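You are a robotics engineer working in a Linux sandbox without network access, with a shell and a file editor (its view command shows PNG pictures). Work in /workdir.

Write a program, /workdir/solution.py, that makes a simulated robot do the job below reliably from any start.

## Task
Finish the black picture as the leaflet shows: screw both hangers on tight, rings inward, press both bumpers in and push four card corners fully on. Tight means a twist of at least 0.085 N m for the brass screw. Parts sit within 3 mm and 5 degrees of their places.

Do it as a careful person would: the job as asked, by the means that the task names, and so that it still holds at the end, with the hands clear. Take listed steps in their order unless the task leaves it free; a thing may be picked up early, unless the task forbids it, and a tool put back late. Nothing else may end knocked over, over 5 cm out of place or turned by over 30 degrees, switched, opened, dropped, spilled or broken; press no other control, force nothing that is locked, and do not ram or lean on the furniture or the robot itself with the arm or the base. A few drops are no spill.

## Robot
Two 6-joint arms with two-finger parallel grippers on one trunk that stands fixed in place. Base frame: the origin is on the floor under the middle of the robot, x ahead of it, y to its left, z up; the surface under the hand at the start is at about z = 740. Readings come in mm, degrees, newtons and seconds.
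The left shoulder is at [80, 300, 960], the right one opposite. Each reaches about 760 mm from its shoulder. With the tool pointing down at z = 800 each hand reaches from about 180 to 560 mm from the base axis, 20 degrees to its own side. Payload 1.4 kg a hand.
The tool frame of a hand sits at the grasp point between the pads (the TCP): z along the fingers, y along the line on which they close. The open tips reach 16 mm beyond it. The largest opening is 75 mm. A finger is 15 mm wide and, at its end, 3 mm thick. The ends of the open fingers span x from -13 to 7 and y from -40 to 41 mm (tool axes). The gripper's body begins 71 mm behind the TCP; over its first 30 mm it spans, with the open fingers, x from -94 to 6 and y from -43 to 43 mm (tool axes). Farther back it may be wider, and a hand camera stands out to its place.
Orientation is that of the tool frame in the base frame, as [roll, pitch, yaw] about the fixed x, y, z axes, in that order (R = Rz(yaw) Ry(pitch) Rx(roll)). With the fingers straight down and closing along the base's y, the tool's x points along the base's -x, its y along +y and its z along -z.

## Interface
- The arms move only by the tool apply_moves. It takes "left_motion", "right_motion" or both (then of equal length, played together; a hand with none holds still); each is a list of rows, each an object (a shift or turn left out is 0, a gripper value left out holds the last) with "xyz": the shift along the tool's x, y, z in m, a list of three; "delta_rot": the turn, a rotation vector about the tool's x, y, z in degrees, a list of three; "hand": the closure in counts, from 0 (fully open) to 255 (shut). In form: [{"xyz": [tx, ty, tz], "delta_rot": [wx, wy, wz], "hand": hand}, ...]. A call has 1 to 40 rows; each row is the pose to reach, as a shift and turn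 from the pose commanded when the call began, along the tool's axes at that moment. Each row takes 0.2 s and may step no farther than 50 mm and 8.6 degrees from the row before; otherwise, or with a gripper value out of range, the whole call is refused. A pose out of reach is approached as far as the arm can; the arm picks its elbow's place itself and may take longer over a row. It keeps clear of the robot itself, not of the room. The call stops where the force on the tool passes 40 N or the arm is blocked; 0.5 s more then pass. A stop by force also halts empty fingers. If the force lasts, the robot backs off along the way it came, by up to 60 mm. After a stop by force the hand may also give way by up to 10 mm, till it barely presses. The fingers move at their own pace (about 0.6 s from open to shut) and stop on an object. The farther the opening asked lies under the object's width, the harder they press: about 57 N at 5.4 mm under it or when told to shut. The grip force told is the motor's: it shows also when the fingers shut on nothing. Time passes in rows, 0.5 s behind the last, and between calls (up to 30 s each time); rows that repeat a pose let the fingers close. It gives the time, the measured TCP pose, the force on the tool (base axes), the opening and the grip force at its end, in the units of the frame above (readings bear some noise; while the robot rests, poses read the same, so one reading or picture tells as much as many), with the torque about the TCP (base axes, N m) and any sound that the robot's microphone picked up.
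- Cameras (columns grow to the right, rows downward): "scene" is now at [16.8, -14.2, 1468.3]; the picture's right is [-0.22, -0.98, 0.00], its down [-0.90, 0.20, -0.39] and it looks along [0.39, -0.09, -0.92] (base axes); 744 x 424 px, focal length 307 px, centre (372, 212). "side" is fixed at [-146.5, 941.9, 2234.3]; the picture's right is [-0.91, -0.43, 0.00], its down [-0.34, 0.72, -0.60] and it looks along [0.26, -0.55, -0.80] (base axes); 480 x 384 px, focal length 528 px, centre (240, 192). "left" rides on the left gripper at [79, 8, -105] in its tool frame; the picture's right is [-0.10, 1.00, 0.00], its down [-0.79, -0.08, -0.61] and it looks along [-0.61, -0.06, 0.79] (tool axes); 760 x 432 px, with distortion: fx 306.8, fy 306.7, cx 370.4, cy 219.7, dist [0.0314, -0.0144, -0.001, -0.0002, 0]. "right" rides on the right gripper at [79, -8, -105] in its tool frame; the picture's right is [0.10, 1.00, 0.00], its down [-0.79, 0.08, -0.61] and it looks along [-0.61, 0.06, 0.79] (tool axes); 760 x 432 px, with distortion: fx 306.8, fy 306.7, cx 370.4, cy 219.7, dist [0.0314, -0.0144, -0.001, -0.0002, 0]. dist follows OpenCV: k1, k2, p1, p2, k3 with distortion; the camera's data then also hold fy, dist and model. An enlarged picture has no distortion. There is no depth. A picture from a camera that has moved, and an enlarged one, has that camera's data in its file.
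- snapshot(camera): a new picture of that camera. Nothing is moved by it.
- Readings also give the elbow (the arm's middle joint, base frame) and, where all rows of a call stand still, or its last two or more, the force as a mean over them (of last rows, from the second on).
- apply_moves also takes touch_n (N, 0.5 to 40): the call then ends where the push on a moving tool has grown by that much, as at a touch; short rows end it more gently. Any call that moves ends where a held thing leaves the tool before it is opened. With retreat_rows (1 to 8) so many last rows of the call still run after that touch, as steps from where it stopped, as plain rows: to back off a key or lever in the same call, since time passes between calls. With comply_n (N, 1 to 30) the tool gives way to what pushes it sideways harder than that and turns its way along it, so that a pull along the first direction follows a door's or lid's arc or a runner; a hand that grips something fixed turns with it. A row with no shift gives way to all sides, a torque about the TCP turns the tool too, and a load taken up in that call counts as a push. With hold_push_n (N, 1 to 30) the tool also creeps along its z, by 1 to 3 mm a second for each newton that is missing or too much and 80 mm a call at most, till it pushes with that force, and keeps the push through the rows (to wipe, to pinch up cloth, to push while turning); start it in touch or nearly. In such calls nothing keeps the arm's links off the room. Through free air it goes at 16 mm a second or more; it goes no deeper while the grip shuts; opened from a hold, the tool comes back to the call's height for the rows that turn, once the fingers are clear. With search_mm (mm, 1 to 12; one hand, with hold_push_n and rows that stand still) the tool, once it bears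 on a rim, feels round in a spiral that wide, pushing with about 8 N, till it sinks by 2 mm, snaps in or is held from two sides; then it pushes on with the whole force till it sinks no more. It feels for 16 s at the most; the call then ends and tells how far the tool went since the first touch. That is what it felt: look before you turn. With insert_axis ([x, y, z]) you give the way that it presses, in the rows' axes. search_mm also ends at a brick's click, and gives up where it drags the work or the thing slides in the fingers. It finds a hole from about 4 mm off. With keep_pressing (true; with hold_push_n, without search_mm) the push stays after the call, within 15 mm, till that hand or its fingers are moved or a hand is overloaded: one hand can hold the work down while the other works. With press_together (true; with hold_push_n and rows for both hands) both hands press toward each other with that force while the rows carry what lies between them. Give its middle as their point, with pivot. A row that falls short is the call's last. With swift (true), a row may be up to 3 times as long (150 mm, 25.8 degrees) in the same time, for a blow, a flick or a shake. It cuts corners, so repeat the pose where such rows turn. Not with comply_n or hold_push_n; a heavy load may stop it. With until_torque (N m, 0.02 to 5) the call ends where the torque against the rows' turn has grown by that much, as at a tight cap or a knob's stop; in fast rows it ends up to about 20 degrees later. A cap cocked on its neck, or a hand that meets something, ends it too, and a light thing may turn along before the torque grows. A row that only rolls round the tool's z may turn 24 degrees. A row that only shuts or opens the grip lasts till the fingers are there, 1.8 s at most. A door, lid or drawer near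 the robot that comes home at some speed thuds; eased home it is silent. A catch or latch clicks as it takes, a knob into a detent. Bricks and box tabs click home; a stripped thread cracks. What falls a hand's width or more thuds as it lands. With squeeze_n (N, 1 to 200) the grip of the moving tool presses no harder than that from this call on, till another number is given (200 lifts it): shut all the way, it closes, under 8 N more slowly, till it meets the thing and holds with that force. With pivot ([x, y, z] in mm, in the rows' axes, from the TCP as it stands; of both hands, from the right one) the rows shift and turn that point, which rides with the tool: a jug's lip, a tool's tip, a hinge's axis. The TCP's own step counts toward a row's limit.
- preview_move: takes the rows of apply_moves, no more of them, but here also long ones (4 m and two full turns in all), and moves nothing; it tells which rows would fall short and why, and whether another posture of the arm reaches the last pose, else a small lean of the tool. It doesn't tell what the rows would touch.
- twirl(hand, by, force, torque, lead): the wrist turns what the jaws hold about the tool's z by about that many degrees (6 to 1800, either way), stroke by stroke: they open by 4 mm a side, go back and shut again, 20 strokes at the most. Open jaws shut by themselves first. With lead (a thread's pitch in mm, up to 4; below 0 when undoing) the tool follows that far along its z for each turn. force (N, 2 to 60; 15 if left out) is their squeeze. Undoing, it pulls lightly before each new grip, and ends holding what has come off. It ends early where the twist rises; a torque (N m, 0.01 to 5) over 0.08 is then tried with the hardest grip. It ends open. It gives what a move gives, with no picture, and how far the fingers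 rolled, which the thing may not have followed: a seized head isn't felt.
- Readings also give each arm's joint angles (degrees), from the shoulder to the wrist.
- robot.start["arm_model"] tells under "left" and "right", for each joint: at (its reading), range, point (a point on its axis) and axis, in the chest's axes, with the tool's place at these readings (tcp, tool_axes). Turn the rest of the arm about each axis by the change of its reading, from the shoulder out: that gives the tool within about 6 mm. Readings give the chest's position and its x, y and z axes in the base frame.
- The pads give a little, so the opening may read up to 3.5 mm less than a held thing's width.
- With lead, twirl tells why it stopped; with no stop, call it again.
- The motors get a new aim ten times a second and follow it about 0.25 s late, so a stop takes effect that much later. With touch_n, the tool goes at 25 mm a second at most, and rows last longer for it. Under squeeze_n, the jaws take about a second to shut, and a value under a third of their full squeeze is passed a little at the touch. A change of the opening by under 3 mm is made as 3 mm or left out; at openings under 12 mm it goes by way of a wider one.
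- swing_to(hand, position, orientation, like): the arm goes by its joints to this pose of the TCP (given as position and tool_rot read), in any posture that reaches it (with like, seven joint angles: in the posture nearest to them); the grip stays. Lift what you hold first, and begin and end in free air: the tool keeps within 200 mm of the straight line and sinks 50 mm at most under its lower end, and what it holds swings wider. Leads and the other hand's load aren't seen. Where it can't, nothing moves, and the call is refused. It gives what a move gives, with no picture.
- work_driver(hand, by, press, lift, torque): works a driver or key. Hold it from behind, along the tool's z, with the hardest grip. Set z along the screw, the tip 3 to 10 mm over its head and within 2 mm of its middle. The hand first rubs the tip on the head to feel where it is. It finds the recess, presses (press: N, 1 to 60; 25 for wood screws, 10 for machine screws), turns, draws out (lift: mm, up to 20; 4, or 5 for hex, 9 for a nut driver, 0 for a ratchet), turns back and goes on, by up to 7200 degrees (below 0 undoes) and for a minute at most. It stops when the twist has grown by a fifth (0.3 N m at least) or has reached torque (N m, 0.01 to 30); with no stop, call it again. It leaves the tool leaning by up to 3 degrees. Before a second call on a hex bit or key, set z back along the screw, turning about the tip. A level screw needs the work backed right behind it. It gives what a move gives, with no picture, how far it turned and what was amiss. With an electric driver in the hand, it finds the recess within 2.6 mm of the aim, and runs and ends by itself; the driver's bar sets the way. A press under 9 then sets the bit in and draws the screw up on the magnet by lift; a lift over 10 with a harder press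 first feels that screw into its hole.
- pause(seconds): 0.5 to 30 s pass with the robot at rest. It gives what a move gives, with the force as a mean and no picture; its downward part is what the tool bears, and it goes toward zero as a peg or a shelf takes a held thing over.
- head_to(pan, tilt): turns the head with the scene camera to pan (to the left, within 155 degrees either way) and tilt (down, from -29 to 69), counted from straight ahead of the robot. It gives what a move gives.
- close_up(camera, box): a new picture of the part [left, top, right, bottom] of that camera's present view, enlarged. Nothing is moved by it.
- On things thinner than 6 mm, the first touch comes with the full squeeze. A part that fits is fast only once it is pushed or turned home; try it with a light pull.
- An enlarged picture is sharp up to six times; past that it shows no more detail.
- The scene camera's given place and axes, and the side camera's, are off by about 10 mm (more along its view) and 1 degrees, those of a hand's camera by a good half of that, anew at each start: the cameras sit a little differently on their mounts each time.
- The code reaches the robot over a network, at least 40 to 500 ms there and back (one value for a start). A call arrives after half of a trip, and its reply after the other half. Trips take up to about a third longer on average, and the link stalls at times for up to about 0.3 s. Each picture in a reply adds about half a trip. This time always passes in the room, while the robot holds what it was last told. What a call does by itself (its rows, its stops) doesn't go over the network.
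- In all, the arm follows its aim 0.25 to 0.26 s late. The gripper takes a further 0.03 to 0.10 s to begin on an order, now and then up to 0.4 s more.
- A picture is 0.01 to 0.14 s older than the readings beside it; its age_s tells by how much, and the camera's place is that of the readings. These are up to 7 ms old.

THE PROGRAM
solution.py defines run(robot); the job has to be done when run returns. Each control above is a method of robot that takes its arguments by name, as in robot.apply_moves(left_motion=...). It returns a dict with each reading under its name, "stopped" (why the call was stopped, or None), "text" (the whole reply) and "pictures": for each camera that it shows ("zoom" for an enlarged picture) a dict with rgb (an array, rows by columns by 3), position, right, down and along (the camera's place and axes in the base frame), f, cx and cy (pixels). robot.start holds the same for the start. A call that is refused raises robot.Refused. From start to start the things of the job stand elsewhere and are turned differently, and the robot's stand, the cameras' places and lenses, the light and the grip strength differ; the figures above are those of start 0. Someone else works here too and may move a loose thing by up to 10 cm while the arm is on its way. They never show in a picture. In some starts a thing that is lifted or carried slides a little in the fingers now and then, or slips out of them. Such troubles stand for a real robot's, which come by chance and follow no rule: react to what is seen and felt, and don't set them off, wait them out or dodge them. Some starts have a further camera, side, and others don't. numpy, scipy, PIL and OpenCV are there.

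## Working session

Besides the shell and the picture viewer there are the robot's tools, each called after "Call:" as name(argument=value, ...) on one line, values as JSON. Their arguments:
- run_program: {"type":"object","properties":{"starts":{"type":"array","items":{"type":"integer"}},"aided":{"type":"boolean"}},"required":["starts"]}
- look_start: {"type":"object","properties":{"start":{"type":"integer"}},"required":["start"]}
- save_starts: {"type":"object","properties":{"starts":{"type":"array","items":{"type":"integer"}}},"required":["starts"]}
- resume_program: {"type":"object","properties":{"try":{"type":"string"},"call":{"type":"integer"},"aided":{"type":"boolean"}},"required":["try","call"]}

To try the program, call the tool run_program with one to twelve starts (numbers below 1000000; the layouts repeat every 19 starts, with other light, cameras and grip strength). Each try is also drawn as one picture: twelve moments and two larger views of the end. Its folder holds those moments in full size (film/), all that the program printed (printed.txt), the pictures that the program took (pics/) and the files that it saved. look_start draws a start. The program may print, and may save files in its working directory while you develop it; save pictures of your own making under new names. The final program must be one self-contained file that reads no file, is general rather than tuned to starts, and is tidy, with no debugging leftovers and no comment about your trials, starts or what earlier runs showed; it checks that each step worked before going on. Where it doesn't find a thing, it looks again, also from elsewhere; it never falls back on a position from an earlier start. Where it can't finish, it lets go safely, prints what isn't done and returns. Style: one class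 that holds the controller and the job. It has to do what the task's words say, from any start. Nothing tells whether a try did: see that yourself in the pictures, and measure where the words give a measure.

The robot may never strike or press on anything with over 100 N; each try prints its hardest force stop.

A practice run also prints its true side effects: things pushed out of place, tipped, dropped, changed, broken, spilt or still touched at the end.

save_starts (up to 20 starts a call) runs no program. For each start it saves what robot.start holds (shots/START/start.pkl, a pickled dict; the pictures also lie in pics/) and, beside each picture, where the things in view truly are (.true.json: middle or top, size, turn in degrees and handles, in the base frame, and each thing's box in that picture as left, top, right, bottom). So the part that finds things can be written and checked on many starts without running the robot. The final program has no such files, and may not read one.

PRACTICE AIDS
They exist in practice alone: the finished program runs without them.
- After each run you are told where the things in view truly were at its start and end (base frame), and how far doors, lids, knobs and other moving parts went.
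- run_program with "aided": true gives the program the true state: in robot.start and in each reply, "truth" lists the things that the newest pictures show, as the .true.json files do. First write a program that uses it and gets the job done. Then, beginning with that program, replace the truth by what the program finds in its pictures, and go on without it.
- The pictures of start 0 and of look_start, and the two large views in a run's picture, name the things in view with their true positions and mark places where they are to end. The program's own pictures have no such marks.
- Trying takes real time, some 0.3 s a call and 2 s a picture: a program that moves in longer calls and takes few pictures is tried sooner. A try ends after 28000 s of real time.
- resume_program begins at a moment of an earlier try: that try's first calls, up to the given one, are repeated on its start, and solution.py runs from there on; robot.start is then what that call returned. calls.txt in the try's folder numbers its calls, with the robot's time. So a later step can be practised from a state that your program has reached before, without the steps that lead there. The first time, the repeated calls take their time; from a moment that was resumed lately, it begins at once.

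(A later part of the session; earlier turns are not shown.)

```bash
cd /workdir && cat src/c_vision.py
```

```text
# ---------------------------------------------------------------- pictures

def view_of(picture, pose):
    """A picture together with the pose of the camera that took it."""
    return Record(image=picture['rgb'].astype(np.float32), pose=pose, hidden=np.zeros(picture['rgb'].shape[:2], np.uint8),
                  focal=np.array([picture['f'], picture.get('fy', picture['f'])], float),
                  centre=np.array([picture['cx'], picture['cy']], float) - 0.5,
                  distortion=np.array(picture.get('dist', np.zeros(5)), float))


def project(view, points):
    local = (points - view.pose[:3, 3]) @ view.pose[:3, :3]
    x, y = np.moveaxis(local[..., :2] / np.maximum(local[..., 2:], 1), -1, 0)
    k1, k2, p1, p2, _ = view.distortion
    square = np.minimum(x * x + y * y, 2.6)
    gain = 1 + k1 * square + k2 * square**2
    bent = [x * gain + 2 * p1 * x * y + p2 * (square + 2 * x * x),
            y * gain + 2 * p2 * x * y + p1 * (square + 2 * y * y)]
    return np.stack(bent, -1) * view.focal + view.centre


def rays(view, pixels):
    flat = (np.reshape(pixels, (-1, 1, 2)) - view.centre) / view.focal
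    flat = cv2.undistortPoints(flat, np.eye(3), view.distortion).reshape(-1, 2)
    return unit(np.c_[flat, np.ones(len(flat))] @ view.pose[:3, :3].T)


def on_level(view, pixels, z):
    """Where the pixels' rays meet the level z."""
    along = rays(view, pixels)
    return view.pose[:3, 3] + along * ((z - view.pose[2, 3]) / along[:, 2])[:, None]


def in_picture(view, pixels, margin=0.0):
    size = np.array(view.image.shape[1::-1])
    return ((pixels >= margin) & (pixels <= size - 1 - margin)).all(-1)


def sample(image, pixels):
    pixels = pixels.astype(np.float32)
    return cv2.remap(image, pixels[..., 0], pixels[..., 1], cv2.INTER_LINEAR, borderMode=cv2.BORDER_REPLICATE)


def blur(image, sigma):
    return cv2.GaussianBlur(image, (0, 0), sigma)


def aimed_view(view, point, reach, grain):
    """The view as by a camera aimed at the point, at grain mm a pixel."""
    along = point - view.pose[:3, 3]
    right = unit(np.cross(view.pose[:3, 1], along))
    axes = np.c_[right, np.cross(unit(along), right), unit(along)]
    half, focal = int(reach / grain), norm(along) / grain
    row, column = np.mgrid[-half:half + 1, -half:half + 1]
    pixels = project(view, view.pose[:3, 3] + np.dstack([column, row, np.full(row.shape, focal)]) @ axes.T)
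    image = sample(blur(view.image, max(0.3, 0.45 * view.focal[0] / focal)), pixels)
    return Record(image=image, pose=pose_of(view.pose[:3, 3], axes), focal=np.full(2, focal),
                  centre=np.full(2, float(half)), distortion=np.zeros(5), hidden=~in_view(view, pixels))


def outline(view, model, pose, coarseness=1.0):
    """Points of the model's outline in this view, their outward normals in the picture and their shades.

    A shade of 1 says that the inside is the brighter side, -1 the darker, 0 either.
    """
    starts, ends, owners, shades, hulls = [], [], [], [], []
    for index, piece in enumerate(model.pieces):
        pixels = project(view, carry(pose, piece))
        order = cv2.convexHull(pixels.astype(np.float32), returnPoints=False).ravel()
        hulls.append(pixels[order])
        starts.append(piece[order])
        ends.append(piece[np.roll(order, -1)])
        owners += [index] * len(order)
        shades += [0] * len(order)
    eye = carry(inverse(pose), view.pose[:3, 3])
    for loop, shade in model.loops:
        if unit(np.cross(loop[1] - loop[0], loop[2] - loop[1])) @ unit(eye - loop[0]) > 0.1:
            starts.append(np.roll(loop, -1, 0))
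            ends.append(loop)
            owners += [-1] * len(loop)
            shades += [shade] * len(loop)
    if not starts:
        return np.zeros((0, 3)), np.zeros((0, 2)), np.zeros(0)
    starts, ends, owners = np.vstack(starts), np.vstack(ends), np.array(owners)
    lengths = norm(np.cross(ends - starts, unit(starts - eye))) / (model.pitch * coarseness)
    lengths = np.maximum(lengths, np.where(owners < 0, 1 / coarseness, 1e-6))
    marks = np.arange(0.5, lengths.sum())
    edge = np.searchsorted(np.cumsum(lengths), marks)
    left = (np.cumsum(lengths)[edge] - marks) / lengths[edge]
    points = ends[edge] + (starts - ends)[edge] * left[:, None]
    tangents = unit(project(view, carry(pose, ends)) - project(view, carry(pose, starts)))[edge]
    normals = tangents[:, ::-1] * (1, -1)
    beyond = project(view, carry(pose, points)) + normals * 0.2 * view.focal[0] / norm(eye)
    free = np.ones(len(points), bool)
    for index, hull in enumerate(hulls):
        outward = (np.roll(hull, -1, 0) - hull)[:, ::-1] * (1, -1)
        covered = (beyond @ outward.T < (hull * outward).sum(1)).all(1)
        free &= ~covered | (owners[edge] == index) | (owners[edge] < 0)
    return points[free], normals[free], np.array(shades)[edge][free]


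def hide(view, pieces, rim=2):
    """Marks what the convex pieces cover in the view as not to be trusted."""
    for piece in pieces:
        hull = cv2.convexHull(np.clip(project(view, piece), -1e4, 1e4).astype(np.int32))
        cv2.fillConvexPoly(view.hidden, hull, 1)
        cv2.polylines(view.hidden, [hull], True, 1, 2 * rim)


def in_view(view, pixels):
    """Which of the pixels lie in the picture and are not hidden."""
    inside = in_picture(view, pixels, 3)
    column, row = np.rint(pixels * inside[..., None]).astype(int).T
    return inside & (view.hidden[row, column].T == 0)


def edge_field(image, faint=2.5):
    """Edge directions as complex numbers of the doubled angle, near 1 in size at clear edges."""
    smooth = blur(image, 0.7)
    slope = (cv2.Sobel(smooth, -1, 1, 0) + 1j * cv2.Sobel(smooth, -1, 0, 1)) / 8
    return (slope**2).sum(2) / ((np.abs(slope)**2).sum(2) + faint**2)


def search(view, model, poses, reach, grain, keep=4):
    """Slides each pose up to reach over its level; gives the best matches as (score, pose)."""
    centre = np.mean([carry(pose, model.middle) for pose in poses], 0)
    near = aimed_view(view, centre, reach + 1.5 * model.radius + 8 * grain, grain)
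    field = (edge_field(near.image, 6.0) * ~near.hidden).astype(np.complex64)
    span = int(reach / grain)
    windows = np.lib.stride_tricks.sliding_window_view(field, (2 * span + 1, 2 * span + 1))
    matches = []
    for pose in poses:
        points, normals, _ = outline(near, model, pose, 1.6)
        if len(points) < 8:
            continue
        corner = np.clip(np.rint(project(near, carry(pose, points))).astype(int) - span, 0, len(windows) - 1)
        wanted = ((normals[:, 0] - 1j * normals[:, 1])**2).astype(np.complex64)
        scores = np.tensordot(wanted, windows[corner[:, 1], corner[:, 0]], 1).real / len(points)
        row, column = np.unravel_index(scores.argmax(), scores.shape)
        middle = carry(pose, model.middle)
        found = on_level(near, project(near, middle) + (column - span, row - span), middle[2])[0]
        matches.append((float(scores.max()), shift(*(found - middle)) @ pose))
    return sorted(matches, key=lambda match: -match[0])[:keep]


def nearest_edges(view, pixels, normals, shades, reach):
    """How far along each normal the likeliest edge lies, and how clear it is (0 to 1)."""
    steps = np.arange(-np.ceil(reach) - 1.5, np.ceil(reach) + 1.6, 0.5)
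    line = pixels[:, None] + normals[:, None] * steps[:, None]
    side = normals[:, None, ::-1] * (1, -1)
    strips = [sample(view.image, line + side * k) for k in (-1.2, 0, 1.2)]
    profile = sum(strips) / 3
    across = norm(profile[:, 4:] + profile[:, 3:-1] - profile[:, 1:-3] - profile[:, :-4]) / 3
    along = norm(strips[2] - strips[0])[:, 2:-2] / 2.4
    before, here, after = across[:, :-2], across[:, 1:-1], across[:, 2:]
    clear = np.clip((here**2 - along[:, 1:-1]**2) / (here**2 + along[:, 1:-1]**2 + 9), 0, 1)
    merit = clear * np.sqrt(here) * np.exp(-(steps[3:-3] / reach)**2) * ((here >= before) & (here > after))
    merit *= (profile[:, 5:-1] - profile[:, 1:-5]).sum(2) * shades[:, None] <= 0
    best = np.arange(len(pixels)), merit.argmax(1)
    curve = np.minimum(before[best] + after[best] - 2 * here[best], -1e-6)
    offsets = steps[3:-3][best[1]] + np.clip((before[best] - after[best]) / curve / 4, -0.3, 0.3)
    return offsets, clear[best] * (merit[best] > 0)


def align(view, model, pose, doubt, reaches):
    """Fits the model's outline to the edges in the view.

    The doubt is the covariance of the pose as stepped() moves it; the reaches
    are the search widths in pixels. Gives the pose, its new doubt and the
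    share of the outline that lies on clear edges.
    """
    prior, firmness, score = pose, inverse(doubt), 0.0
    for reach in reaches:
        points, normals, shades = outline(view, model, pose)
        pixels = project(view, carry(pose, points))
        seen = in_view(view, pixels)
        if seen.sum() < 12:
            return Record(pose=prior, doubt=inverse(firmness), score=0.0, seen=0.0)
        points, normals, pixels = points[seen], normals[seen], pixels[seen]
        offsets, clear = nearest_edges(view, pixels, normals, shades[seen], reach)
        world = carry(pose, points)
        motions = [axis for axis in np.eye(3)] + [np.radians(np.cross(axis, world - pose[:3, 3])) for axis in np.eye(3)]
        slopes = np.array([((project(view, world + 0.01 * motion) - pixels) * normals).sum(1) * 100
                           for motion in motions]).T
        step, drift = np.zeros(6), gap(pose, prior)
        for width in np.maximum(np.array([1, 0.5, 0.25, 0.15]) * reach, 0.6):
            weights = clear / (1 + ((offsets - slopes @ step) / width)**2)**2 / (2 * width)**2
            doubt = inverse(slopes.T * weights @ slopes + firmness)
            step = doubt @ (slopes.T @ (weights * offsets) - firmness @ drift)
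        pose = stepped(pose, step)
        score = np.mean(clear * np.exp(-((offsets - slopes @ step) / 1.5)**2))
    return Record(pose=pose, doubt=doubt, score=score, seen=seen.mean())


def merge(pose, doubt, fit, eye, scatter=0.25):
    """Weighs a pose against a fit seen from the eye, whose depth is little sure. Gives the pose and its doubt."""
    sight = np.r_[fit.pose[:3, 3] - eye, 0, 0, 0]
    noise = fit.doubt + spread(*[scatter] * 3, 0.5, 0.5, 0.5) + np.outer(sight, sight) * 0.012**2
    gain = doubt @ inverse(doubt + noise)
    return stepped(pose, gain @ gap(fit.pose, pose)), doubt - gain @ doubt


def spread(*sigmas):
    return np.diag(np.square(np.array(sigmas, float)))


def whitener(doubt):
    return inverse(np.linalg.cholesky(doubt))


def plan_view(view, z, low, high, grain):
    """The level z as seen from above, with the place of each pixel."""
    x, y = np.meshgrid(np.arange(low[0], high[0], grain), np.arange(low[1], high[1], grain))
    places = np.dstack([x, y, np.full(x.shape, z)])
    pixels = project(view, places)
    return sample(view.image, pixels) * in_picture(view, pixels)[..., None], places


def tints(image):
    """How much redder than green, and how much greener than blue, each pixel is."""
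    red, green, blue = np.moveaxis(np.log(image + 8), -1, 0)
    return red - green, green - blue


def patches(mask, opening=0, least=1):
    """The pixels (column, row) of each patch of the mask, the largest first."""
    mask = mask.astype(np.uint8)
    if opening:
        mask = cv2.morphologyEx(mask, cv2.MORPH_OPEN, np.ones((opening, opening), np.uint8))
    _, labels, stats, _ = cv2.connectedComponentsWithStats(mask)
    return [np.argwhere(labels == label)[:, ::-1] for label in 1 + np.argsort(-stats[1:, 4]) if stats[label, 4] >= least]


def match_pattern(plan, places, pattern, yaws):
    """The score and pose at which a pattern of shaded rectangles fits a plan view best."""
    grain = places[0, 1, 0] - places[0, 0, 0]
    half = int((np.abs(pattern).max() + 25) / grain)
    y, x = np.mgrid[-half:half + 1, -half:half + 1] * grain
    matches = []
    for yaw in yaws:
        local = (x + 1j * y) * np.exp(-1j * np.radians(yaw))
        template = np.zeros(x.shape, np.float32)
        for near, far, width, shade in pattern:
            template[(local.real > near) & (local.real < far) & (np.abs(local.imag) < width)] = shade
        _, score, _, (column, row) = cv2.minMaxLoc(cv2.matchTemplate(plan, blur(template, 0.8), cv2.TM_CCOEFF_NORMED))
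        matches.append((score, shift(*places[row + half, column + half]) @ turn('z', yaw)))
    return max(matches, key=lambda match: match[0])


ARM_SCATTER = spread(0.35, 0.35, 0.3, 0.12, 0.12, 0.15)
```

```bash
cd /workdir && cat src/d_motion.py src/e_look.py
```

```text
class PictureFitter:
    """The robot's controller and the job."""

    def __init__(self, robot):
        self.robot = robot
        self.reply = robot.start
        self.arms = [self.new_arm('right', -1), self.new_arm('left', 1)]
        self.lenses = dict(robot.start['pictures'])
        self.boxes = {}
        self.parts = []
        self.picture = None
        self.scene_pose = None
        self.take_in(robot.start)

    # ------------------------------------------------------------ readings

    def new_arm(self, name, side):
        picture = self.robot.start['pictures'].get(name) or self.robot.snapshot(camera=name)['pictures'][name]
        read = self.read_pose(name)
        return Record(name=name, side=side, mount=inverse(read) @ self.given_pose(picture),
                      faults=FAULT_MEAN.copy(), sightings=[], finger_sighting=None, calibrated=False,
                      aim=arm_joints(side, read), slack=np.zeros(6), stiction=STICTION.copy(), held=None, grip=None,
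                      weight=0.0)

    @staticmethod
    def given_pose(picture):
        return pose_of(picture['position'], np.c_[picture['right'], picture['down'], picture['along']])

    def read_pose(self, name):
        axes = Rotation.from_euler('xyz', self.reply[name + '_tool_rot'], degrees=True).as_matrix()
        return pose_of(self.reply[name + '_position'], axes)

    def take_in(self, reply):
        self.reply = reply
        for arm in self.arms:
            arm.joints = arm_joints(arm.side, self.read_pose(arm.name))
            arm.opening = reply[arm.name + '_grip_width']
            arm.force = np.array(reply[arm.name + '_contact_force'])

    def other(self, arm):
        return self.arms[arm is self.arms[0]]

    def tool(self, arm, joints=None, faults=None, slack=0.0):
        """Where the tool truly is at these joint readings, by default the present ones."""
        faults = arm.faults if faults is None else faults
        if joints is None:
            joints, slack = arm.joints, arm.slack[0]
        true = joints + joint_errors(arm.side, faults, joints, slack)
        return foot_pose(arm.side, faults) @ arm_frames(arm.side, true)[0]

    def camera(self, arm):
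        """The true pose of the hand's camera in tool axes."""
        return arm.mount @ twist(arm.faults[MOUNT])

    def joints_for(self, arm, tool):
        """The joint readings at which the tool truly has this pose."""
        true = arm_joints(arm.side, inverse(foot_pose(arm.side, arm.faults)) @ tool)
        return true - joint_errors(arm.side, arm.faults, true - joint_errors(arm.side, arm.faults, true))

    # ------------------------------------------------------------ free space

    def set_box(self, name, pose, low, high):
        low, high = np.array(low, float), np.array(high, float)
        self.boxes[name] = (inverse(pose @ shift(*(low + high) / 2)), (high - low) / 2)

    @staticmethod
    def box_distance(box, points):
        beyond = np.abs(points @ box[0][:3, :3].T + box[0][:3, 3]) - box[1]
        outside = np.maximum(beyond, 0)
        deepest = np.maximum(np.maximum(beyond[..., 0], beyond[..., 1]), beyond[..., 2])
        return np.sqrt(np.einsum('...i,...i', outside, outside)) + np.minimum(deepest, 0)

    @staticmethod
    def limit_margin(joints):
        return np.minimum(joints - JOINT_LOW, JOINT_HIGH - joints).min(-1)

    def spheres(self, arm, joints, opening=None):
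        """Centres and radii of spheres over the hand, the wrist and, as the last seven, the forearm."""
        tool, _, elbow, wrist = arm_frames(arm.side, joints + joint_errors(arm.side, arm.faults, joints))
        hand = hand_spheres(arm.side, arm.opening if opening is None else opening)
        motors = np.array([(0, 0, 0, 48), (45, 0, -35, 38), (55, 0, -WRIST, 42)])
        forearm = np.linspace(elbow, wrist[..., :3, 3], 7, endpoint=False, axis=-2)
        centres = np.concatenate([carry(tool, hand[:, :3]), carry(wrist, motors[:, :3]), forearm], -2)
        return centres, np.r_[hand[:, 3], motors[:, 3], 55, 50, np.full(5, 42)]

    def obstacles(self, ignore=()):
        """The boxes round everything known, but for the named things."""
        boxes = [box for name, box in self.boxes.items() if name not in ignore]
        for part in self.parts:
            if part.name not in ignore and part.pose is not None and not any(arm.held is part for arm in self.arms):
                for points in filter(len, (part.model.pieces[0], np.vstack([np.zeros((0, 3))] + part.model.pieces[1:]))):
                    axes = part.pose @ RING_PLANE if part.model is HANGER and len(points) > 8 else part.pose
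                    local = carry(inverse(axes) @ part.pose, points)
                    boxes.append((inverse(axes @ shift(*(local.min(0) + local.max(0)) / 2)), np.ptp(local, axis=0) / 2))
        return boxes

    def clearance(self, arm, joints, opening=None, ignore=(), loaded=False, fine=False):
        """For each row of joints, how far the arm keeps from everything known; below 0 it doesn't fit.

        For fine work, the fingertips' distances count several times.
        """
        joints = np.atleast_2d(joints)
        result = np.full(len(joints), -99.0)
        valid = np.flatnonzero(self.limit_margin(joints) > 0)
        if len(valid) == 0:
            return result
        joints = joints[valid]
        centres, radii = self.spheres(arm, joints, opening)
        room = (self.box_distance(SHELF, centres) - radii).min(1)
        _, shoulder, elbow, _ = arm_frames(arm.side, joints)
        bulk = np.flatnonzero(radii[:-7] > 9)
        for point in [shoulder - (0, 0, 55), *np.linspace(shoulder, elbow, 5)]:
            room = np.minimum(room, (norm(centres[:, bulk] - point[:, None]) - radii[bulk] - 48).min(1))
        bulk = np.flatnonzero(radii > 9)
        for point, radius in zip(*self.spheres(self.other(arm), self.other(arm).joints)):
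            if radius > 25:
                room = np.minimum(room, (norm(centres[:, bulk] - point) - radii[bulk] - radius - 45).min(1))
        centres = carry(foot_pose(arm.side, arm.faults), centres)
        if loaded and arm.held:
            load = arm.held.model.spheres
            centres = np.concatenate([centres, carry(self.tool(arm, joints) @ arm.grip, load[:, :3])], 1)
            radii = np.r_[radii, load[:, 3]]
        gain = np.clip(20 / radii, 1, 8) if fine else 1
        for box in self.obstacles(ignore):
            near = np.flatnonzero(self.box_distance(box, centres[:, [0, 46, 52, 58, -1]]).min(1) < 170)
            if len(near):
                room[near] = np.minimum(room[near], ((self.box_distance(box, centres[near]) - radii) * gain).min(1))
        result[valid] = room
        return result

    def in_sight(self, eyes, point, ignore=()):
        """Which of the eyes see the point past everything known."""
        line = np.linspace(point + 12 * unit(eyes - point), eyes, 40, axis=-2)
        boxes = [SHELF] + [box for name, box in self.boxes.items() if name not in ignore]
        return np.min([self.box_distance(box, line).min(-1) for box in boxes], 0) > 3

    def plan_path(self, arm, goal):
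        """Joint waypoints from here to the goal that keep well clear of everything known."""
        ends = np.clip([arm.joints, goal], JOINT_LOW + 0.1, JOINT_HIGH - 0.1)
        end_tools = self.tool(arm, ends)
        end_room = self.clearance(arm, ends, loaded=True)
        random = np.random.default_rng(0)
        for margin, count in ((18, 60), (12, 200), (5, 400)):
            margin += 0 if arm.calibrated else 25
            lifted = self.joints_for(arm, shift(z=np.array([25.0, 60, 120]))[:, None] @ end_tools).reshape(-1, 6)
            drawn = self.joints_for(arm, end_tools @ shift(z=np.array([-40.0, -100]))[:, None]).reshape(-1, 6)
            between = ends[0] + (ends[1] - ends[0]) * random.random((count, 6))
            between += random.normal((0, -12, 0, 0, 0, 0), (15, 25, 30, 30, 20, 20), (count, 6)) * random.random((count, 1))
            nodes = np.vstack([lifted, drawn, between])
            free = (self.limit_margin(nodes) > 2) & (self.clearance(arm, nodes, loaded=True) > margin)
            nodes = np.vstack([ends, nodes[free]])
            cost = norm((nodes[:, None] - nodes) * (1.3, 1.2, 1, 1, 1, 1)) + 5
            cost[np.diag_indices(len(nodes))] = 0
            passed = set()
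            for _ in range(400):
                before = dijkstra(cost, indices=0, return_predecessors=True)[1]
                route = [1]
                while route[0] > 0:
                    route.insert(0, before[route[0]])
                if route[0] < 0:
                    break
                legs = [leg for leg in zip(route, route[1:]) if leg not in passed]
                if not legs:
                    return nodes[route]
                a, b = legs[-1]
                leg = np.linspace(nodes[a], nodes[b], int(cost[a, b] / 2.5) + 2)
                away = norm(self.tool(arm, leg)[:, None, :3, 3] - end_tools[:, :3, 3])
                wanted = np.minimum(margin, (end_room - 1.5 + 0.12 * away).min(1))
                if (self.clearance(arm, leg, loaded=True) >= wanted).all():
                    passed.add((a, b))
                else:
                    cost[a, b] = cost[b, a] = 0
        return None

    # ------------------------------------------------------------ moving

    def send(self, arm, aims, opening=None, **options):
        """Plays joint aims as rows. Tells whether they all ran."""
        aims = np.clip(aims, JOINT_LOW + 0.3, JOINT_HIGH - 0.3)
        for first in range(0, len(aims), 40):
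            batch = aims[first:first + 40]
            poses = inverse(arm_frames(arm.side, arm.aim)[0]) @ arm_frames(arm.side, batch)[0]
            rows = [{'xyz': (step[:3] / 1000).tolist(), 'delta_rot': step[3:].tolist()}
                    for step in gap(poses, np.eye(4)).round(4)]
            if opening is not None:
                rows[0]['hand'] = round(255 * (1 - opening / FULL_OPENING))
            self.take_in(self.robot.apply_moves(**{arm.name + '_motion': rows}, **options))
            if self.reply['stopped'] or 'out of reach' in self.reply['text']:
                arm.aim, arm.slack = arm.joints, np.zeros(6)
                return False
            arm.aim = batch[-1]
        return True

    def rows_along(self, arm, waypoints, stride):
        """Joint rows along the waypoints that start and end gently, stride mm apart at the most."""
        fine = np.vstack([np.linspace(a, b, 30) for a, b in zip(waypoints, waypoints[1:])])
        poses = arm_frames(arm.side, fine)[0]
        steps = gap(poses[1:], poses[:-1])
        spent = np.r_[0, np.cumsum(np.maximum(norm(steps[:, :3]) / stride, norm(steps[:, 3:]) / min(7, stride / 2)))]
        ease = min(0.4, spent[-1] / 4)
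        marks = np.linspace(ease, spent[-1] - ease, int(np.ceil(spent[-1] - 2 * ease)) + 1)
        marks = np.r_[marks, spent[-1]] if spent[-1] > 1 else spent[-1:]
        return np.array([np.interp(marks, spent, column) for column in fine.T]).T

    @staticmethod
    def droop(arm, joints):
        """By how much the joints must aim beyond their place to bear the load in the hand."""
        if not arm.weight:
            return 0.0
        return force_torques(arm.side, joints, carry(arm.grip, arm.held.model.middle), (0, 0, arm.weight)) / STIFFNESS

    def push(self, arm, tool, point, force, stride=10.0, hold=0):
        """Aims the joints so that the tool, were it at this pose, would press with the force at its point."""
        joints = self.joints_for(arm, tool)
        aim = (joints + arm.slack * arm.stiction + self.droop(arm, joints)
               + force_torques(arm.side, joints, point, np.array(force, float)) / STIFFNESS)
        return self.send(arm, np.vstack([self.rows_along(arm, [arm.aim, aim], stride)] + [aim] * hold))

    def follow(self, arm, rows, opening=None, touching=False):
        """Takes the joints through the rows, aiming ahead of each joint by its friction."""
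        slacks, slack, before = [], arm.slack, arm.joints
        for row in rows:
            slack, before = np.where(np.abs(row - before) > 0.015, np.sign(row - before), slack), row
            slacks.append(slack)
        aims = rows + np.array(slacks) * arm.stiction + self.droop(arm, rows)
        lead_in = self.rows_along(arm, [arm.aim, aims[0]], 40)[:-1]
        reversed_by = slack - arm.slack
        if not self.send(arm, np.vstack([lead_in, aims]), opening):
            return False
        arm.slack = slack
        lag = rows[-1] - arm.joints
        if not touching and np.abs(lag).max() < 3:
            arm.stiction = np.clip(arm.stiction + 0.03 * np.clip(lag, -0.4, 0.4) * reversed_by, 0.08, 0.8)
            arm.aim = arm.joints + slack * arm.stiction + self.droop(arm, arm.joints)
        return True

    def travel(self, arm, goal, opening=None):
        """Goes to the joint goal by a free way."""
        path = self.plan_path(arm, goal)
        return path is not None and self.follow(arm, self.rows_along(arm, path, 36 if arm.held else 42), opening)

    def glide(self, arm, *tools, stride=12.0, opening=None, touching=False):
        """Goes in straight lines through the tool poses."""
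        tools = [self.tool(arm), *tools]
        poses = [stepped(a, gap(b, a) * share) for a, b in zip(tools, tools[1:]) for share in (0.25, 0.5, 0.75, 1)]
        path = np.vstack([arm.joints, self.joints_for(arm, np.array(poses))])
        return self.follow(arm, self.rows_along(arm, path, stride), opening, touching)

    def settle(self, arm, tool, point, tolerance=0.3, weights=(1, 1, 0.6), tries=6):
        """Nudges the tool until its point (tool axes) is where it would be at the given pose.

        Each nudge uses few joints, and by choice those that need not reverse against their friction.
        """
        goal, weights = tool @ shift(*point), np.r_[weights, 0.25, 0.25, 0.25]
        for attempt in range(tries + 1):
            error = gap(goal, self.tool(arm) @ shift(*point)) * weights
            if (norm(error[:3]) < tolerance and norm(error[3:]) < 0.4) or attempt == tries:
                break
            poses = self.tool(arm, arm.joints + np.vstack([np.zeros(6), 0.1 * np.eye(6)])) @ shift(*point)
            slopes = (gap(poses[1:], poses[0]) * weights * 10).T
            choices = []
            for used in itertools.product((0, 1), repeat=6):
                part = slopes * used
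                nudge = np.linalg.solve(part.T @ part + 0.05 * np.eye(6), part.T @ error)
                risk = np.where(nudge * arm.slack < 0, 0.06, 0.015) * norm(part.T)
                choices.append((norm(part @ nudge - error)**2 + risk @ risk + 0.05 * nudge @ nudge, tuple(nudge)))
            nudge = np.array(min(choices[1:])[1])
            self.follow(arm, self.rows_along(arm, [arm.joints, arm.joints + nudge], 8))
        return norm(error[:3])

    def set_jaws(self, arm, opening, squeeze=200.0):
        self.send(arm, np.array([arm.aim] * 2), min(opening, FULL_OPENING), squeeze_n=squeeze)

    def park(self, arm):
        """Folds the arm away, out of the scene camera's view and the other arm's way."""
        rest = np.array([52.0 * arm.side, -22, 112, 84, 0, -20 * arm.side])
        return np.abs(arm.joints - rest).max() < 4 or self.travel(arm, rest) or self.travel(arm, rest)

    # ------------------------------------------------------------ cameras

    def look(self, arm=None, points=None):
        """A view from the hand's camera or, with no arm, the scene camera; enlarged round the points."""
        name = arm.name if arm else 'scene'
        pose = self.tool(arm) @ self.camera(arm) if arm else self.scene_pose
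        if points is None:
            picture = self.lenses[name] = self.robot.snapshot(camera=name)['pictures'][name]
        else:
            whole = view_of(self.lenses[name], pose)
            pixels, size = project(whole, points), np.array(whole.image.shape[1::-1])
            pixels = np.clip(pixels, 0, size)
            half = size / 2 * np.clip((np.ptp(pixels, axis=0) / size).max(), 1 / 6, 0.95)
            centre = np.clip((pixels.min(0) + pixels.max(0)) / 2, half, size - half)
            box = np.rint(np.r_[centre - half, centre + half]).astype(int).tolist()
            picture = self.robot.close_up(camera=name, box=box)['pictures']['zoom']
        view = view_of(picture, self.given_pose(picture) if pose is None else pose)
        if arm:
            arm.joints = arm_joints(arm.side, self.given_pose(picture) @ inverse(arm.mount))
            view.pose = self.tool(arm) @ self.camera(arm)
            fingers = [(FINGER + (0, arm.opening / 2, 0)) * (1, sign, 1) for sign in (1, -1)]
            hide(view, [carry(self.tool(arm), piece) for piece in fingers + [PALM]], 2 if arm.finger_sighting else 12)
        return view

    def look_at(self, arm, point, reach):
        return self.look(arm, point + reach * np.vstack([np.eye(3), -np.eye(3), 0.58 * brick(*[(-1, 1)] * 3)]))

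    def viewpoints(self, arm, point, distances, rise, ignore=()):
        """Free joint postures at which the hand's camera sees the point, rise degrees above its axis."""
        bearing, slope, roll, distance = (grid.ravel() for grid in np.meshgrid(
            np.arange(-180.0, 180, 20), np.arange(0.0, 66, 13), (-25.0, 0, 25), distances))
        cameras = (shift(*point) @ turn('z', bearing) @ turn('x', 180 - slope) @ turn('z', roll)
                   @ shift(z=-distance) @ turn('x', -rise))
        joints = self.joints_for(arm, cameras @ inverse(self.camera(arm)))
        good = np.flatnonzero(self.limit_margin(joints) > 5)
        good = good[self.clearance(arm, joints[good]) > (12 if arm.calibrated else 45)]
        good = good[self.in_sight(cameras[good, :3, 3], point, ignore)]
        return joints[good], cameras[good]

    @staticmethod
    def effort(arm, joints):
        return norm(joints - arm.joints)

    # ------------------------------------------------------------ calibration

    def sight_picture(self, arm):
        """Measures where the hand's camera sees the picture, and corrects the arm's model by it."""
        view = self.look(arm, carry(self.picture, 1.1 * PICTURE.points) if arm.sightings else None)
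        guesses = [stepped(self.picture, (0, 0, z, 0, 0, yaw)) for z in range(-24, 25, 12) for yaw in range(-9, 10, 3)]
        starts = [self.picture] + [match[1] for match in search(view, PICTURE, guesses, 60, 3.0, 5)]
        fit = max((align(view, PICTURE, start, spread(20, 20, 20, 6, 6, 6), (18, 12, 8, 5, 3, 2)) for start in starts),
                  key=lambda fit: fit.score)
        if fit.score < 0.65 or fit.seen < 0.4:
            return False
        arm.sightings.append(Record(joints=arm.joints, slack=arm.slack[0], seen=inverse(view.pose) @ fit.pose,
                                    place=self.picture, weight=whitener(fit.doubt + ARM_SCATTER)))
        self.fit_faults(arm)
        return True

    def sight_fingers(self, arm):
        """Measures where the hand's camera sees its own open fingertips."""
        view = self.look(arm, carry(self.tool(arm), brick((-5, 15), (-58, 58), (0, 20))))
        view.pose, view.hidden[:] = arm.mount, 0
        starts = search(view, FINGERS, [shift(z=z) for z in np.arange(-14.0, 15, 2)], 24, 0.5, 3)
        fit = max((align(view, FINGERS, start, spread(8, 8, 8, 1, 1, 1), (8, 5, 3, 2)) for _, start in starts),
                  key=lambda fit: fit.score)
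        if fit.score > 0.4:
            arm.finger_sighting = Record(seen=inverse(arm.mount) @ fit.pose,
                                         weight=whitener(fit.doubt + spread(0.05, 0.05, 0.05, 0.7, 1.5, 0.4)))
            self.fit_faults(arm)

    def fit_faults(self, arm):
        joints, slack, seen, place, weight = (np.array([getattr(sighting, key) for sighting in arm.sightings])
                                              for key in ('joints', 'slack', 'seen', 'place', 'weight'))

        def misfit(faults):
            mount = arm.mount @ twist(faults[MOUNT])
            errors = gap(self.tool(arm, joints, faults, slack) @ mount @ seen, place)
            parts = [np.einsum('nij,nj->ni', weight, errors).ravel(), (faults - FAULT_MEAN) / FAULT_SPREAD]
            if arm.finger_sighting:
                parts.append(arm.finger_sighting.weight @ gap(mount @ arm.finger_sighting.seen, np.eye(4)))
            return np.concatenate(parts)

        arm.faults = least_squares(misfit, arm.faults, x_scale=FAULT_SPREAD, loss='soft_l1', f_scale=2.5,
                                   ftol=1e-4, max_nfev=30).x

    def calibrate(self, arm):
        """Learns the arm's faults from views of the picture in postures as unlike as may be."""
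        self.park(self.other(arm))
        visited = []
        for _ in range(12):
            joints, cameras = self.viewpoints(arm, self.picture[:3, 3], (250.0, 310.0), 8)
            if visited:
                novelty = norm((joints[:, None] - visited) * (2, 1.5, 1, 1, 1.5, 0.7)).min(1)
                merit = np.minimum(novelty, 90) - 0.2 * self.effort(arm, joints)
            else:
                merit = -self.effort(arm, joints) - 200 * cameras[:, 2, 2]
            visited.append(joints[merit.argmax()])
            if self.travel(arm, visited[-1], FULL_OPENING) and self.sight_picture(arm) and not arm.finger_sighting:
                self.sight_fingers(arm)
            arm.calibrated = len(arm.sightings) >= 3 and bool(arm.finger_sighting)
            if len(arm.sightings) >= 6 and arm.calibrated:
                break
        return arm.calibrated
```

```bash
cd /workdir && cat src/f_survey.py src/g_handle.py dev/hook.py dev/x.py
```

```text
    # ------------------------------------------------------------ the table

    def survey(self):
        """Finds the picture and the large things round it with the scene camera."""
        self.set_box('unknown', np.eye(4), (100, -1500, 0), (1500, 1500, TABLE_Z + 245))
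        for arm in self.arms:
            self.park(arm)
        del self.boxes['unknown']
        for pan, tilt in ((-6, 60), (-6, 52), (15, 55), (-25, 55)):
            self.take_in(self.robot.head_to(pan=pan, tilt=tilt))
            self.scene_pose = None
            view = self.look()
            self.scene_pose = view.pose
            if self.find_picture(view) and self.find_furniture(view):
                return True
        return False

    def find_picture(self, view):
        """Finds the picture by its tape. It lies level at a known height, which corrects the camera's pose."""
        plan, places = plan_view(view, PICTURE_Z, (50, -700), (1000, 700), 4)
        score, pose = match_pattern(tints(blur(plan, 0.8))[1], places, PICTURE_PATTERN, range(0, 360, 4))
        if score < 0.7:
            return False
        pose = align(view, PICTURE, pose, spread(10, 10, 20, 2, 2, 4), (5, 3, 2)).pose
        near = self.look(None, carry(pose, 1.15 * PICTURE.points))
        fit = align(near, PICTURE, pose, spread(5, 5, 10, 1, 1, 1), (6, 3, 2, 2))
        self.picture = shift(*fit.pose[:2, 3], PICTURE_Z) @ turn('z', heading(fit.pose))
        self.scene_pose = view.pose = self.picture @ inverse(fit.pose) @ view.pose
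        self.set_box('table', shift(z=TABLE_Z), (0, -1500, -60), (1500, 1500, 0))
        self.set_box('picture', self.picture, (*-PICTURE_HALF, -PICTURE_THICKNESS), (*PICTURE_HALF, 0))
        self.set_box('cradle along', self.picture, (-139, -22, -84), (139, 22, -10))
        self.set_box('cradle across', self.picture, (-22, -114, -84), (22, 114, -10))
        return fit.score > 0.6

    @staticmethod
    def match(view, model, poses, reach, grain):
        """The best fit of a large upright thing near the poses."""
        fits = [align(view, model, pose, spread(8, 8, 2, 0.3, 0.3, 4), (4, 3, 2))
                for _, pose in search(view, model, poses, reach, grain, 3)]
        return max(fits, key=lambda fit: fit.score)

    def find_furniture(self, view):
        """Finds the two boards, the driver in its block and the leaflet."""
        plan, places = plan_view(view, BOARD_Z, self.picture[:2, 3] - (330, 620), self.picture[:2, 3] + (330, 620), 4)
        red, yellow = tints(blur(plan, 0.8))
        across = carry(inverse(self.picture), places)[..., 1]
        wood = (red > 0.09) & (red < 0.55) & (yellow > 0.4) & (np.abs(across) > 150)
        grey = (yellow < np.median(yellow) - 0.1) & (red > np.median(red)) & (np.abs(across) > 150)
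        grey &= np.abs(carry(inverse(self.picture), places)[..., 0]) < 170
        self.boards = []
        for model, mask in ((PARTS_BOARD, wood), (CORNER_BOARD, grey)):
            length, width, _ = model.points.max(0)
            _, pose = match_pattern(mask.astype(np.float32), places, [(-length, length, width, 1)],
                                    heading(self.picture) + np.arange(-30, 31, 3))
            fit = self.match(view, model, pose @ turn('z', np.arange(-6.0, 7, 2)), 40, 2.5)
            if fit.score < 0.35:
                return False
            self.boards.append(fit.pose)
            self.set_box(model.name, fit.pose, model.points.min(0), model.points.max(0))
        self.set_box('rack', self.boards[0], (-21, -94, 0), (9, 79, 7))
        self.set_box('fence', self.picture, (-600, -900, -200), (800, -590, 800))
        fit = self.match(view, LEAFLET, self.picture @ shift(240, 0, TABLE_Z - PICTURE_Z)
                         @ turn('z', np.arange(-24.0, 25, 2)), 130, 4.0)
        self.set_box('leaflet', fit.pose @ LEAFLET_LEAN, (-4, -220, 0), (60, 220, 308))
        self.leaflet = fit
        return self.find_driver(view)

    def find_driver(self, view):
        red, yellow = tints(blur(view.image, 0.8))
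        for patch in patches((red > 0.55) & (yellow > 0.7), 3, 100):
            middle = on_level(view, patch.mean(0), BOARD_Z + 175)[0]
            if norm(middle[:2] - self.boards[0][:2, 3]) < 220:
                break
        else:
            return False
        pose = shift(*middle[:2], self.boards[0][2, 3] + 6) @ turn('z', heading(self.boards[0]))
        near = self.look(None, carry(pose, brick((-50, 50), (-70, 70), (0, 225))))
        self.driver = self.match(near, DRIVER, pose @ turn('z', np.arange(-40.0, 41, 5)), 40, 1.2)
        pose = shift(*self.driver.pose[:2, 3], self.boards[0][2, 3]) @ turn('z', heading(self.boards[0]))
        self.block = self.match(near, BLOCK, pose @ turn('z', np.arange(-15.0, 16, 3)), 25, 1.2)
        self.set_box('block', self.block.pose, BLOCK.points.min(0), BLOCK.points.max(0))
        self.set_box('driver', self.driver.pose, (-26, -24, 60), (26, 24, 222))
        return self.driver.score > 0.3

    # ------------------------------------------------------------ choosing a hold

    def ease(self, arm, tools, opening, ignore=()):
        """How well the arm can take each tool pose: below 0 not at all, from about 1 on with room to spare."""
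        joints = self.joints_for(arm, tools.reshape(-1, 4, 4))
        room = self.clearance(arm, joints, opening, ignore, fine=True)
        margin = np.minimum(self.limit_margin(joints) - 2, (joints[:, 2] - 24) * 0.6)
        least = np.minimum(room / 10, margin / 12)
        return (np.minimum(least, 1) + 0.1 * np.clip(least, 0, 3)).reshape(tools.shape[:-2])

    @staticmethod
    def backed(tools, distance):
        """The tool poses drawn back from the work, upward and along the fingers."""
        way = unit((0, 0, 1) - 0.6 * tools[..., :3, 2])
        way = unit(way - (way * tools[..., :3, 1]).sum(-1, keepdims=True) * tools[..., :3, 1])
        return shift(*np.moveaxis(way * distance, -1, 0)) @ tools

    def hold_ease(self, arm, part, poses, holds):
        """For each hold, the best ease and tool pose with the part at one of the poses or its likes."""
        poses = (np.reshape(poses, (-1, 1, 4, 4)) @ part.model.alike).reshape(-1, 4, 4)
        tools = poses[:, None] @ inverse(np.array([hold.grip for hold in holds]))
        widths, ease = np.array([hold.width for hold in holds]), np.zeros(tools.shape[:2])
        for width in set(widths):
            some, opening = widths == width, width + 2 * part.model.play
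            ease[:, some] = np.minimum(self.ease(arm, tools[:, some], opening, (part.name,)),
                                       self.ease(arm, self.backed(tools[:, some], 25), opening, (part.name,)))
        joints = self.joints_for(arm, tools)
        ease -= 0.1 * ((joints[..., 4] / 60)**2 + (joints[..., 5] / 120)**2)
        return ease.max(0), tools[ease.argmax(0), np.arange(len(holds))]

    # ------------------------------------------------------------ seeing a part

    def refit(self, view, part, reach, turns=(0.0,)):
        """Finds a resting part again within reach of where it was. Gives the fit."""
        model = part.model
        poses = [stepped(part.pose, (0, 0, 0, 0, 0, yaw)) for yaw in turns]
        grain = norm(part.pose[:3, 3] - view.pose[:3, 3]) / view.focal[0]
        reaches = np.maximum(np.array([1.2, 0.7, 0.35, 0.2]) * model.pitch**0.5 / grain, 2)
        starts = [pose for _, pose in search(view, model, poses, reach, model.pitch / 3, 3)]
        return max((align(view, model, start, spread(4, 4, 3, 0.7, 0.7, 8), reaches) for start in starts or poses),
                   key=lambda fit: fit.score)

    def see_held(self, arm, view=None):
        """Measures how the part sits in the fingers. Gives the fit."""
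        model, tool = arm.held.model, self.tool(arm)
        view = view or self.look_at(arm, carry(tool @ arm.grip, model.middle), model.radius + 4)
        inner = Record(**{**vars(view), 'pose': self.camera(arm)})
        reaches = np.maximum(np.array([1.2, 0.8, 0.5, 0.3, 0.2]) * view.focal[0] / 140, 2)
        starts = [shift(x, 0, 11) @ turn('y', pitch) @ shift(z=-11) @ arm.grip
                  for x, pitch in ((0, 0), (2, 0), (-2, 0), (0, 12), (0, -12))]
        fits = [align(inner, model, start, spread(1, 0.5, 1, 2, 5, 2), reaches) for start in starts]
        fit = max(fits, key=lambda fit: fit.score + 0.05 * (fit is fits[0]))
        if fit.score > 0.35:
            arm.grip, _ = merge(arm.grip, spread(0.7, 0.7, 0.7, 5, 10, 5), fit, inner.pose[:3, 3], 0.05)
        return fit

    # ------------------------------------------------------------ picking up

    def pick(self, arm, part, hold, tool):
        """Takes the part with the hold, at about this tool pose. Tells whether it is in the hand."""
        model = part.model
        self.park(self.other(arm))
        if not self.travel(arm, self.joints_for(arm, shift(z=55) @ self.backed(tool, 25)), hold.width + 2 * model.play):
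            return False
        doubt = spread(6, 6, 3, 0.7, 0.7, 10)
        for distance, reach in ((12, 10), (0, 4), (0, 2)):
            view = self.look_at(arm, carry(part.pose, model.middle), model.radius + reach)
            fit = self.refit(view, part, reach, (0.0,) if len(model.alike) > 2 else (-8.0, 0, 8))
            if fit.score < 0.3:
                return False
            before = part.pose  # DEV
            part.pose, doubt = merge(part.pose, doubt + spread(0.2, 0.2, 0.2, 0.1, 0.1, 0.1), fit, view.pose[:3, 3], 0.1)
            print('   refit', gap(fit.pose, before), gap(part.pose, before), np.diag(doubt)**.5, round(fit.score, 2), round(fit.seen, 2))  # DEV
            tools = part.pose @ (turn('z', np.arange(360.0)) if len(model.alike) > 2 else model.alike) @ inverse(hold.grip)
            tool = tools[norm(gap(tools, tool)[:, 3:]).argmin()]
            if distance:
                self.glide(arm, self.backed(tool, 25), self.backed(tool, distance), stride=20)
            elif reach > 2:
                self.glide(arm, tool, stride=8)
        n = self.robot.n  # DEV
        error = self.settle(arm, tool, (0, 0, 11), 0.7, (1, 1, 1), 12)
        print('   settled', round(error, 2), self.robot.n - n)  # DEV
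        self.set_jaws(arm, 0, model.squeeze)
        arm.held, arm.hold, arm.grip = part, hold, inverse(self.tool(arm)) @ tool @ hold.grip
        arm.grip[1, 3] = hold.grip[1, 3]
        print('   width', arm.opening, self.reply[arm.name + '_grasp_force'], gap(arm.grip, hold.grip))  # DEV
        self.glide(arm, self.backed(tool, 28))
        fit = self.see_held(arm)
        print('   held', gap(fit.pose, hold.grip), gap(arm.grip, hold.grip), round(fit.score, 2), round(fit.seen, 2), arm.opening)  # DEV
        return fit.score > 0.35


import sys, time, pickle, traceback
np.set_printoptions(precision=2, suppress=True, linewidth=220)
class Spy:
    def __init__(s, robot):
        s._r = robot; s.start = robot.start; s.Refused = robot.Refused; s.n = 0; s.truth = {}; s.clock = robot.start.get('clock', 0); s.things = robot.start.get('truth', [])
    def __getattr__(s, name):
        f = getattr(s._r, name)
        def g(**k):
            r = f(**k); s.n += 1; s.clock = r.get('clock', s.clock)
            if r.get('truth'): s.things = r['truth']
            if name not in ('snapshot', 'close_up'):
                for l in r['text'].split('\n'):
                    if not l.startswith(('left_', 'right_', 'clock', 'chest', 'head', 'left joints', 'right joints')): print(f'   >> #{s.n}', l[:260])
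            return r
        return g
VIEWS = []
_look = PictureFitter.look
def look(self, arm=None, points=None):
    v = _look(self, arm, points); v.index = len(VIEWS)
    VIEWS.append(dict(call=self.robot.n, arm=arm and arm.name, pose=v.pose.copy(), tool=self.tool(arm) if arm else None, opening=arm and arm.opening, by=sys._getframe(1).f_code.co_name, fits=[]))
    return v
PictureFitter.look = look
MOVES = []
_send = PictureFitter.send
def send(self, arm, aims, *a, **k):
    j0, a0 = arm.joints, arm.aim; r = _send(self, arm, aims, *a, **k)
    MOVES.append(dict(call=self.robot.n, side=arm.side, j0=j0, a0=a0, aims=aims, j1=arm.joints, raw=self.reply.get(arm.name + '_joint angles'), by=sys._getframe(2).f_code.co_name)); return r
PictureFitter.send = send
def state(job):
    return {k: v for k, v in job.__dict__.items() if k not in ('robot', 'reply')}
def checkpoint(job, tag=''):
    pickle.dump(state(job), open(f'state_{job.robot.n}.pkl', 'wb')); print(f'== checkpoint {tag} call {job.robot.n} t={job.robot.clock}')
def tell(job, *names):
    for t in job.robot.things:
        if any(n in t['name'] for n in names): print('   truth', t['name'], t['centre'], t.get('yaw'), t.get('tilt'), t.get('now', ''), t.get('axis', ''))
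def run(robot):
    out = sys.stdout; sys.stdout = open('out.txt', 'w', buffering=1); t0 = time.time()
    spy = Spy(robot)
    try: experiment(spy)
    except Exception: traceback.print_exc(file=sys.stdout); print('EXC', file=out)
    print('wall', time.time() - t0, 'cpu', time.process_time(), 'views', len(VIEWS))
    pickle.dump(VIEWS, open('views.pkl', 'wb')); pickle.dump(MOVES, open('moves.pkl', 'wb'))
def draw(view, items, name=None, scale=1, crop=False):
    im=cv2.resize(np.clip(view.image,0,255).astype(np.uint8),None,fx=scale,fy=scale,interpolation=cv2.INTER_CUBIC)
    for model,pose in items:
        pts,n,_=outline(view,model,pose)
        for u in (project(view,carry(pose,pts))+.5)*scale-.5:
            if abs(u).max()<1e4: cv2.circle(im,(int(u[0]*16),int(u[1]*16)),12,(255,0,255),-1,cv2.LINE_AA,4)
    if name: cv2.imwrite(name,im[:,:,::-1])
    return im
_align = align
def align(view, model, *a, **k):
    f = _align(view, model, *a, **k)
    if hasattr(view, 'index'): VIEWS[view.index]['fits'].append((model.name, inverse(view.pose) @ f.pose, f.score))
    return f
def resume(robot, path, call=None):
    job = PictureFitter.__new__(PictureFitter); job.robot = robot
    job.__dict__.update(pickle.load(open('/workdir/runs/' + path, 'rb')))
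    M = {m.name: m for m in globals().values() if isinstance(m, Record) and hasattr(m, 'pieces')}
    for p in job.parts + [job.driver]:
        if hasattr(p, 'model'): p.model = M[p.model.name]
    for a in job.arms: a.__dict__.setdefault('weight', 0)
    robot.n = call or int(path.split('_')[-1][:-4])
    job.take_in(robot.pause(seconds=0.5))
    return job
def report(job,arm):
    print(arm.name,'faults',arm.faults,'stiction',arm.stiction)
    for s in arm.sightings: print('   ',s.joints,gap(job.tool(arm,s.joints,None,s.slack)@job.camera(arm)@s.seen,s.place))
    if arm.finger_sighting: print('   fingers',gap(job.camera(arm)@arm.finger_sighting.seen,np.eye(4)))
KINDS={'corner protector':CORNER,'strap hanger':HANGER,'brass screw':SCREW,'wall bumper':BUMPER}
FRAMES=[(350,-66),(500,-66),(550,-66),(550,34),(500,-116),(550,-66),(350,-116),(500,-16),(450,-166),(500,-66),(400,-16),(400,-66),(400,-66),(400,-166),(450,-16),(500,-116),(400,-16),(400,34),(350,-66)]
def true_parts(job,layout,things=None):
    import glob,json
    G=job.picture@inverse(shift(*FRAMES[layout],824));job.gauge=G
    T=things or {(t['name'],tuple(t['centre'])):t for f in glob.glob(f'/workdir/shots/{layout}/pics/*.true.json') for t in json.load(open(f))['things']}.values()
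    job.parts=[]
    for t in sorted(T,key=lambda t:(t['name'],t['centre'])):
        if t['name'] in KINDS:
            m=KINDS[t['name']];R=turn('z',t['yaw'])@turn('y',0 if m is CORNER else t['tilt'])
            p=shift(*t['centre'])@R@shift(*{'corner':(0,0,-3.5),'hanger':(-10,0,-11.3),'screw':(0,0,-8),'bumper':(0,0,-7.8)}[m.name])
            job.parts.append(Record(name=f'{m.name} {sum(q.model is m for q in job.parts)}',model=m,pose=G@p,done=False))
    return {p.name:p for p in job.parts}
def truth(job,*names):
    F=(inverse(job.gauge)@job.picture)[:3,3]
    for t in job.robot.things:
        if any(n in t['name'] for n in names) and norm(t['centre'][:2]-F[:2])<190: print('   TRUTH',t['name'][-12:],t['centre']-F,t.get('yaw'),t.get('tilt'),t.get('now',''),t.get('axis',''),t['pivot']-F if 'pivot' in t else '')
def choose(job,arm,part,goal,holds=None):
    holds=holds or part.model.holds
    e0,t0=job.hold_ease(arm,part,part.pose,holds);e1,t1=job.hold_ease(arm,part,goal,holds)
    e=np.minimum(e0,e1)-[h.cost for h in holds]-.3*(1+t1[:,2,2]);k=e.argmax()
    print('hold',part.name,holds[k].width,holds[k].pitch,e0[k].round(2),e1[k].round(2),job.joints_for(arm,t0[k]),job.joints_for(arm,t1[k]))
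    return holds[k],t0[k],t1[k]
def local_picture(job,arm,hole):
    v=job.look(arm);f=align(v,PICTURE,job.picture,spread(1.5,1.5,1.5,.4,.4,.4),(6,3,2))
    print('  snap',gap(f.pose@shift(*hole),job.picture@shift(*hole)),round(f.score,2),round(f.seen,2))
    v=job.look_at(arm,carry(job.picture,(*hole,0)),16)
    if arm.held: hide(v,[carry(job.tool(arm)@arm.grip,p) for p in arm.held.model.pieces],6)
    g=align(v,PICTURE,f.pose,f.doubt+spread(.5,.5,.3,.1,.1,.1),(14,7,3,2))
    print('  zoom',gap(g.pose@shift(*hole),job.picture@shift(*hole)),round(g.score,2),round(g.seen,2))
    return g.pose
def nearest_tool(arm,goal,tool):
    m=arm.held.model
    tools=goal@(turn('z',np.arange(360.)) if len(m.alike)>2 else m.alike)@inverse(arm.grip)
    return tools[norm(gap(tools,tool)[:,3:]).argmin()]
def where(job,arm,T,pt,tag=''):
    print('  ',tag,'err',gap(job.tool(arm)@shift(*pt),T@shift(*pt)),'F',arm.force,'w',arm.opening,'#',job.robot.n)
def orbit(job,arm,point,n,reach,dist=(150.,190.),snap=True):
    seen=[]
    for k in range(n):
        J,C=job.viewpoints(arm,point,dist,15)
        d=unit(C[:,:3,3]-point)
        m=norm(d[:,None]-seen).min(1) if seen else d[:,2]
        i=(m-.0005*job.effort(arm,J)).argmax();seen.append(d[i])
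        if job.travel(arm,J[i],75):
            if snap:
                v=job.look(arm);f=align(v,PICTURE,job.picture,spread(1.5,1.5,1.5,.4,.4,.4),(6,3,2));print('orbit',d[i],len(VIEWS),gap(f.pose@inverse(job.picture)@shift(*point),shift(*point)),round(f.score,2))
            job.look_at(arm,point,reach)
def watch(job,arm,point,dist=(170.,220.,280.),want=None,rise=15):
    J,C=job.viewpoints(arm,point,dist,rise,('driver',));d=C[:,:3,3]-point
    m=-norm(d)/300+(unit(d)@unit(np.array(want,float)) if want is not None else 0)*2
    i=m.argmax();print('watch',d[i],J[i]);return job.travel(arm,J[i],75)
def true_of(job,name):
    return [t for t in job.robot.things if name in t['name']]
def corner_goal(q): return shift(125*q[0],100*q[1],-11)@turn('z',np.degrees(np.arctan2(q[1],q[0])))@turn('y',90)@turn('z',90)@shift(z=-38.1)
```

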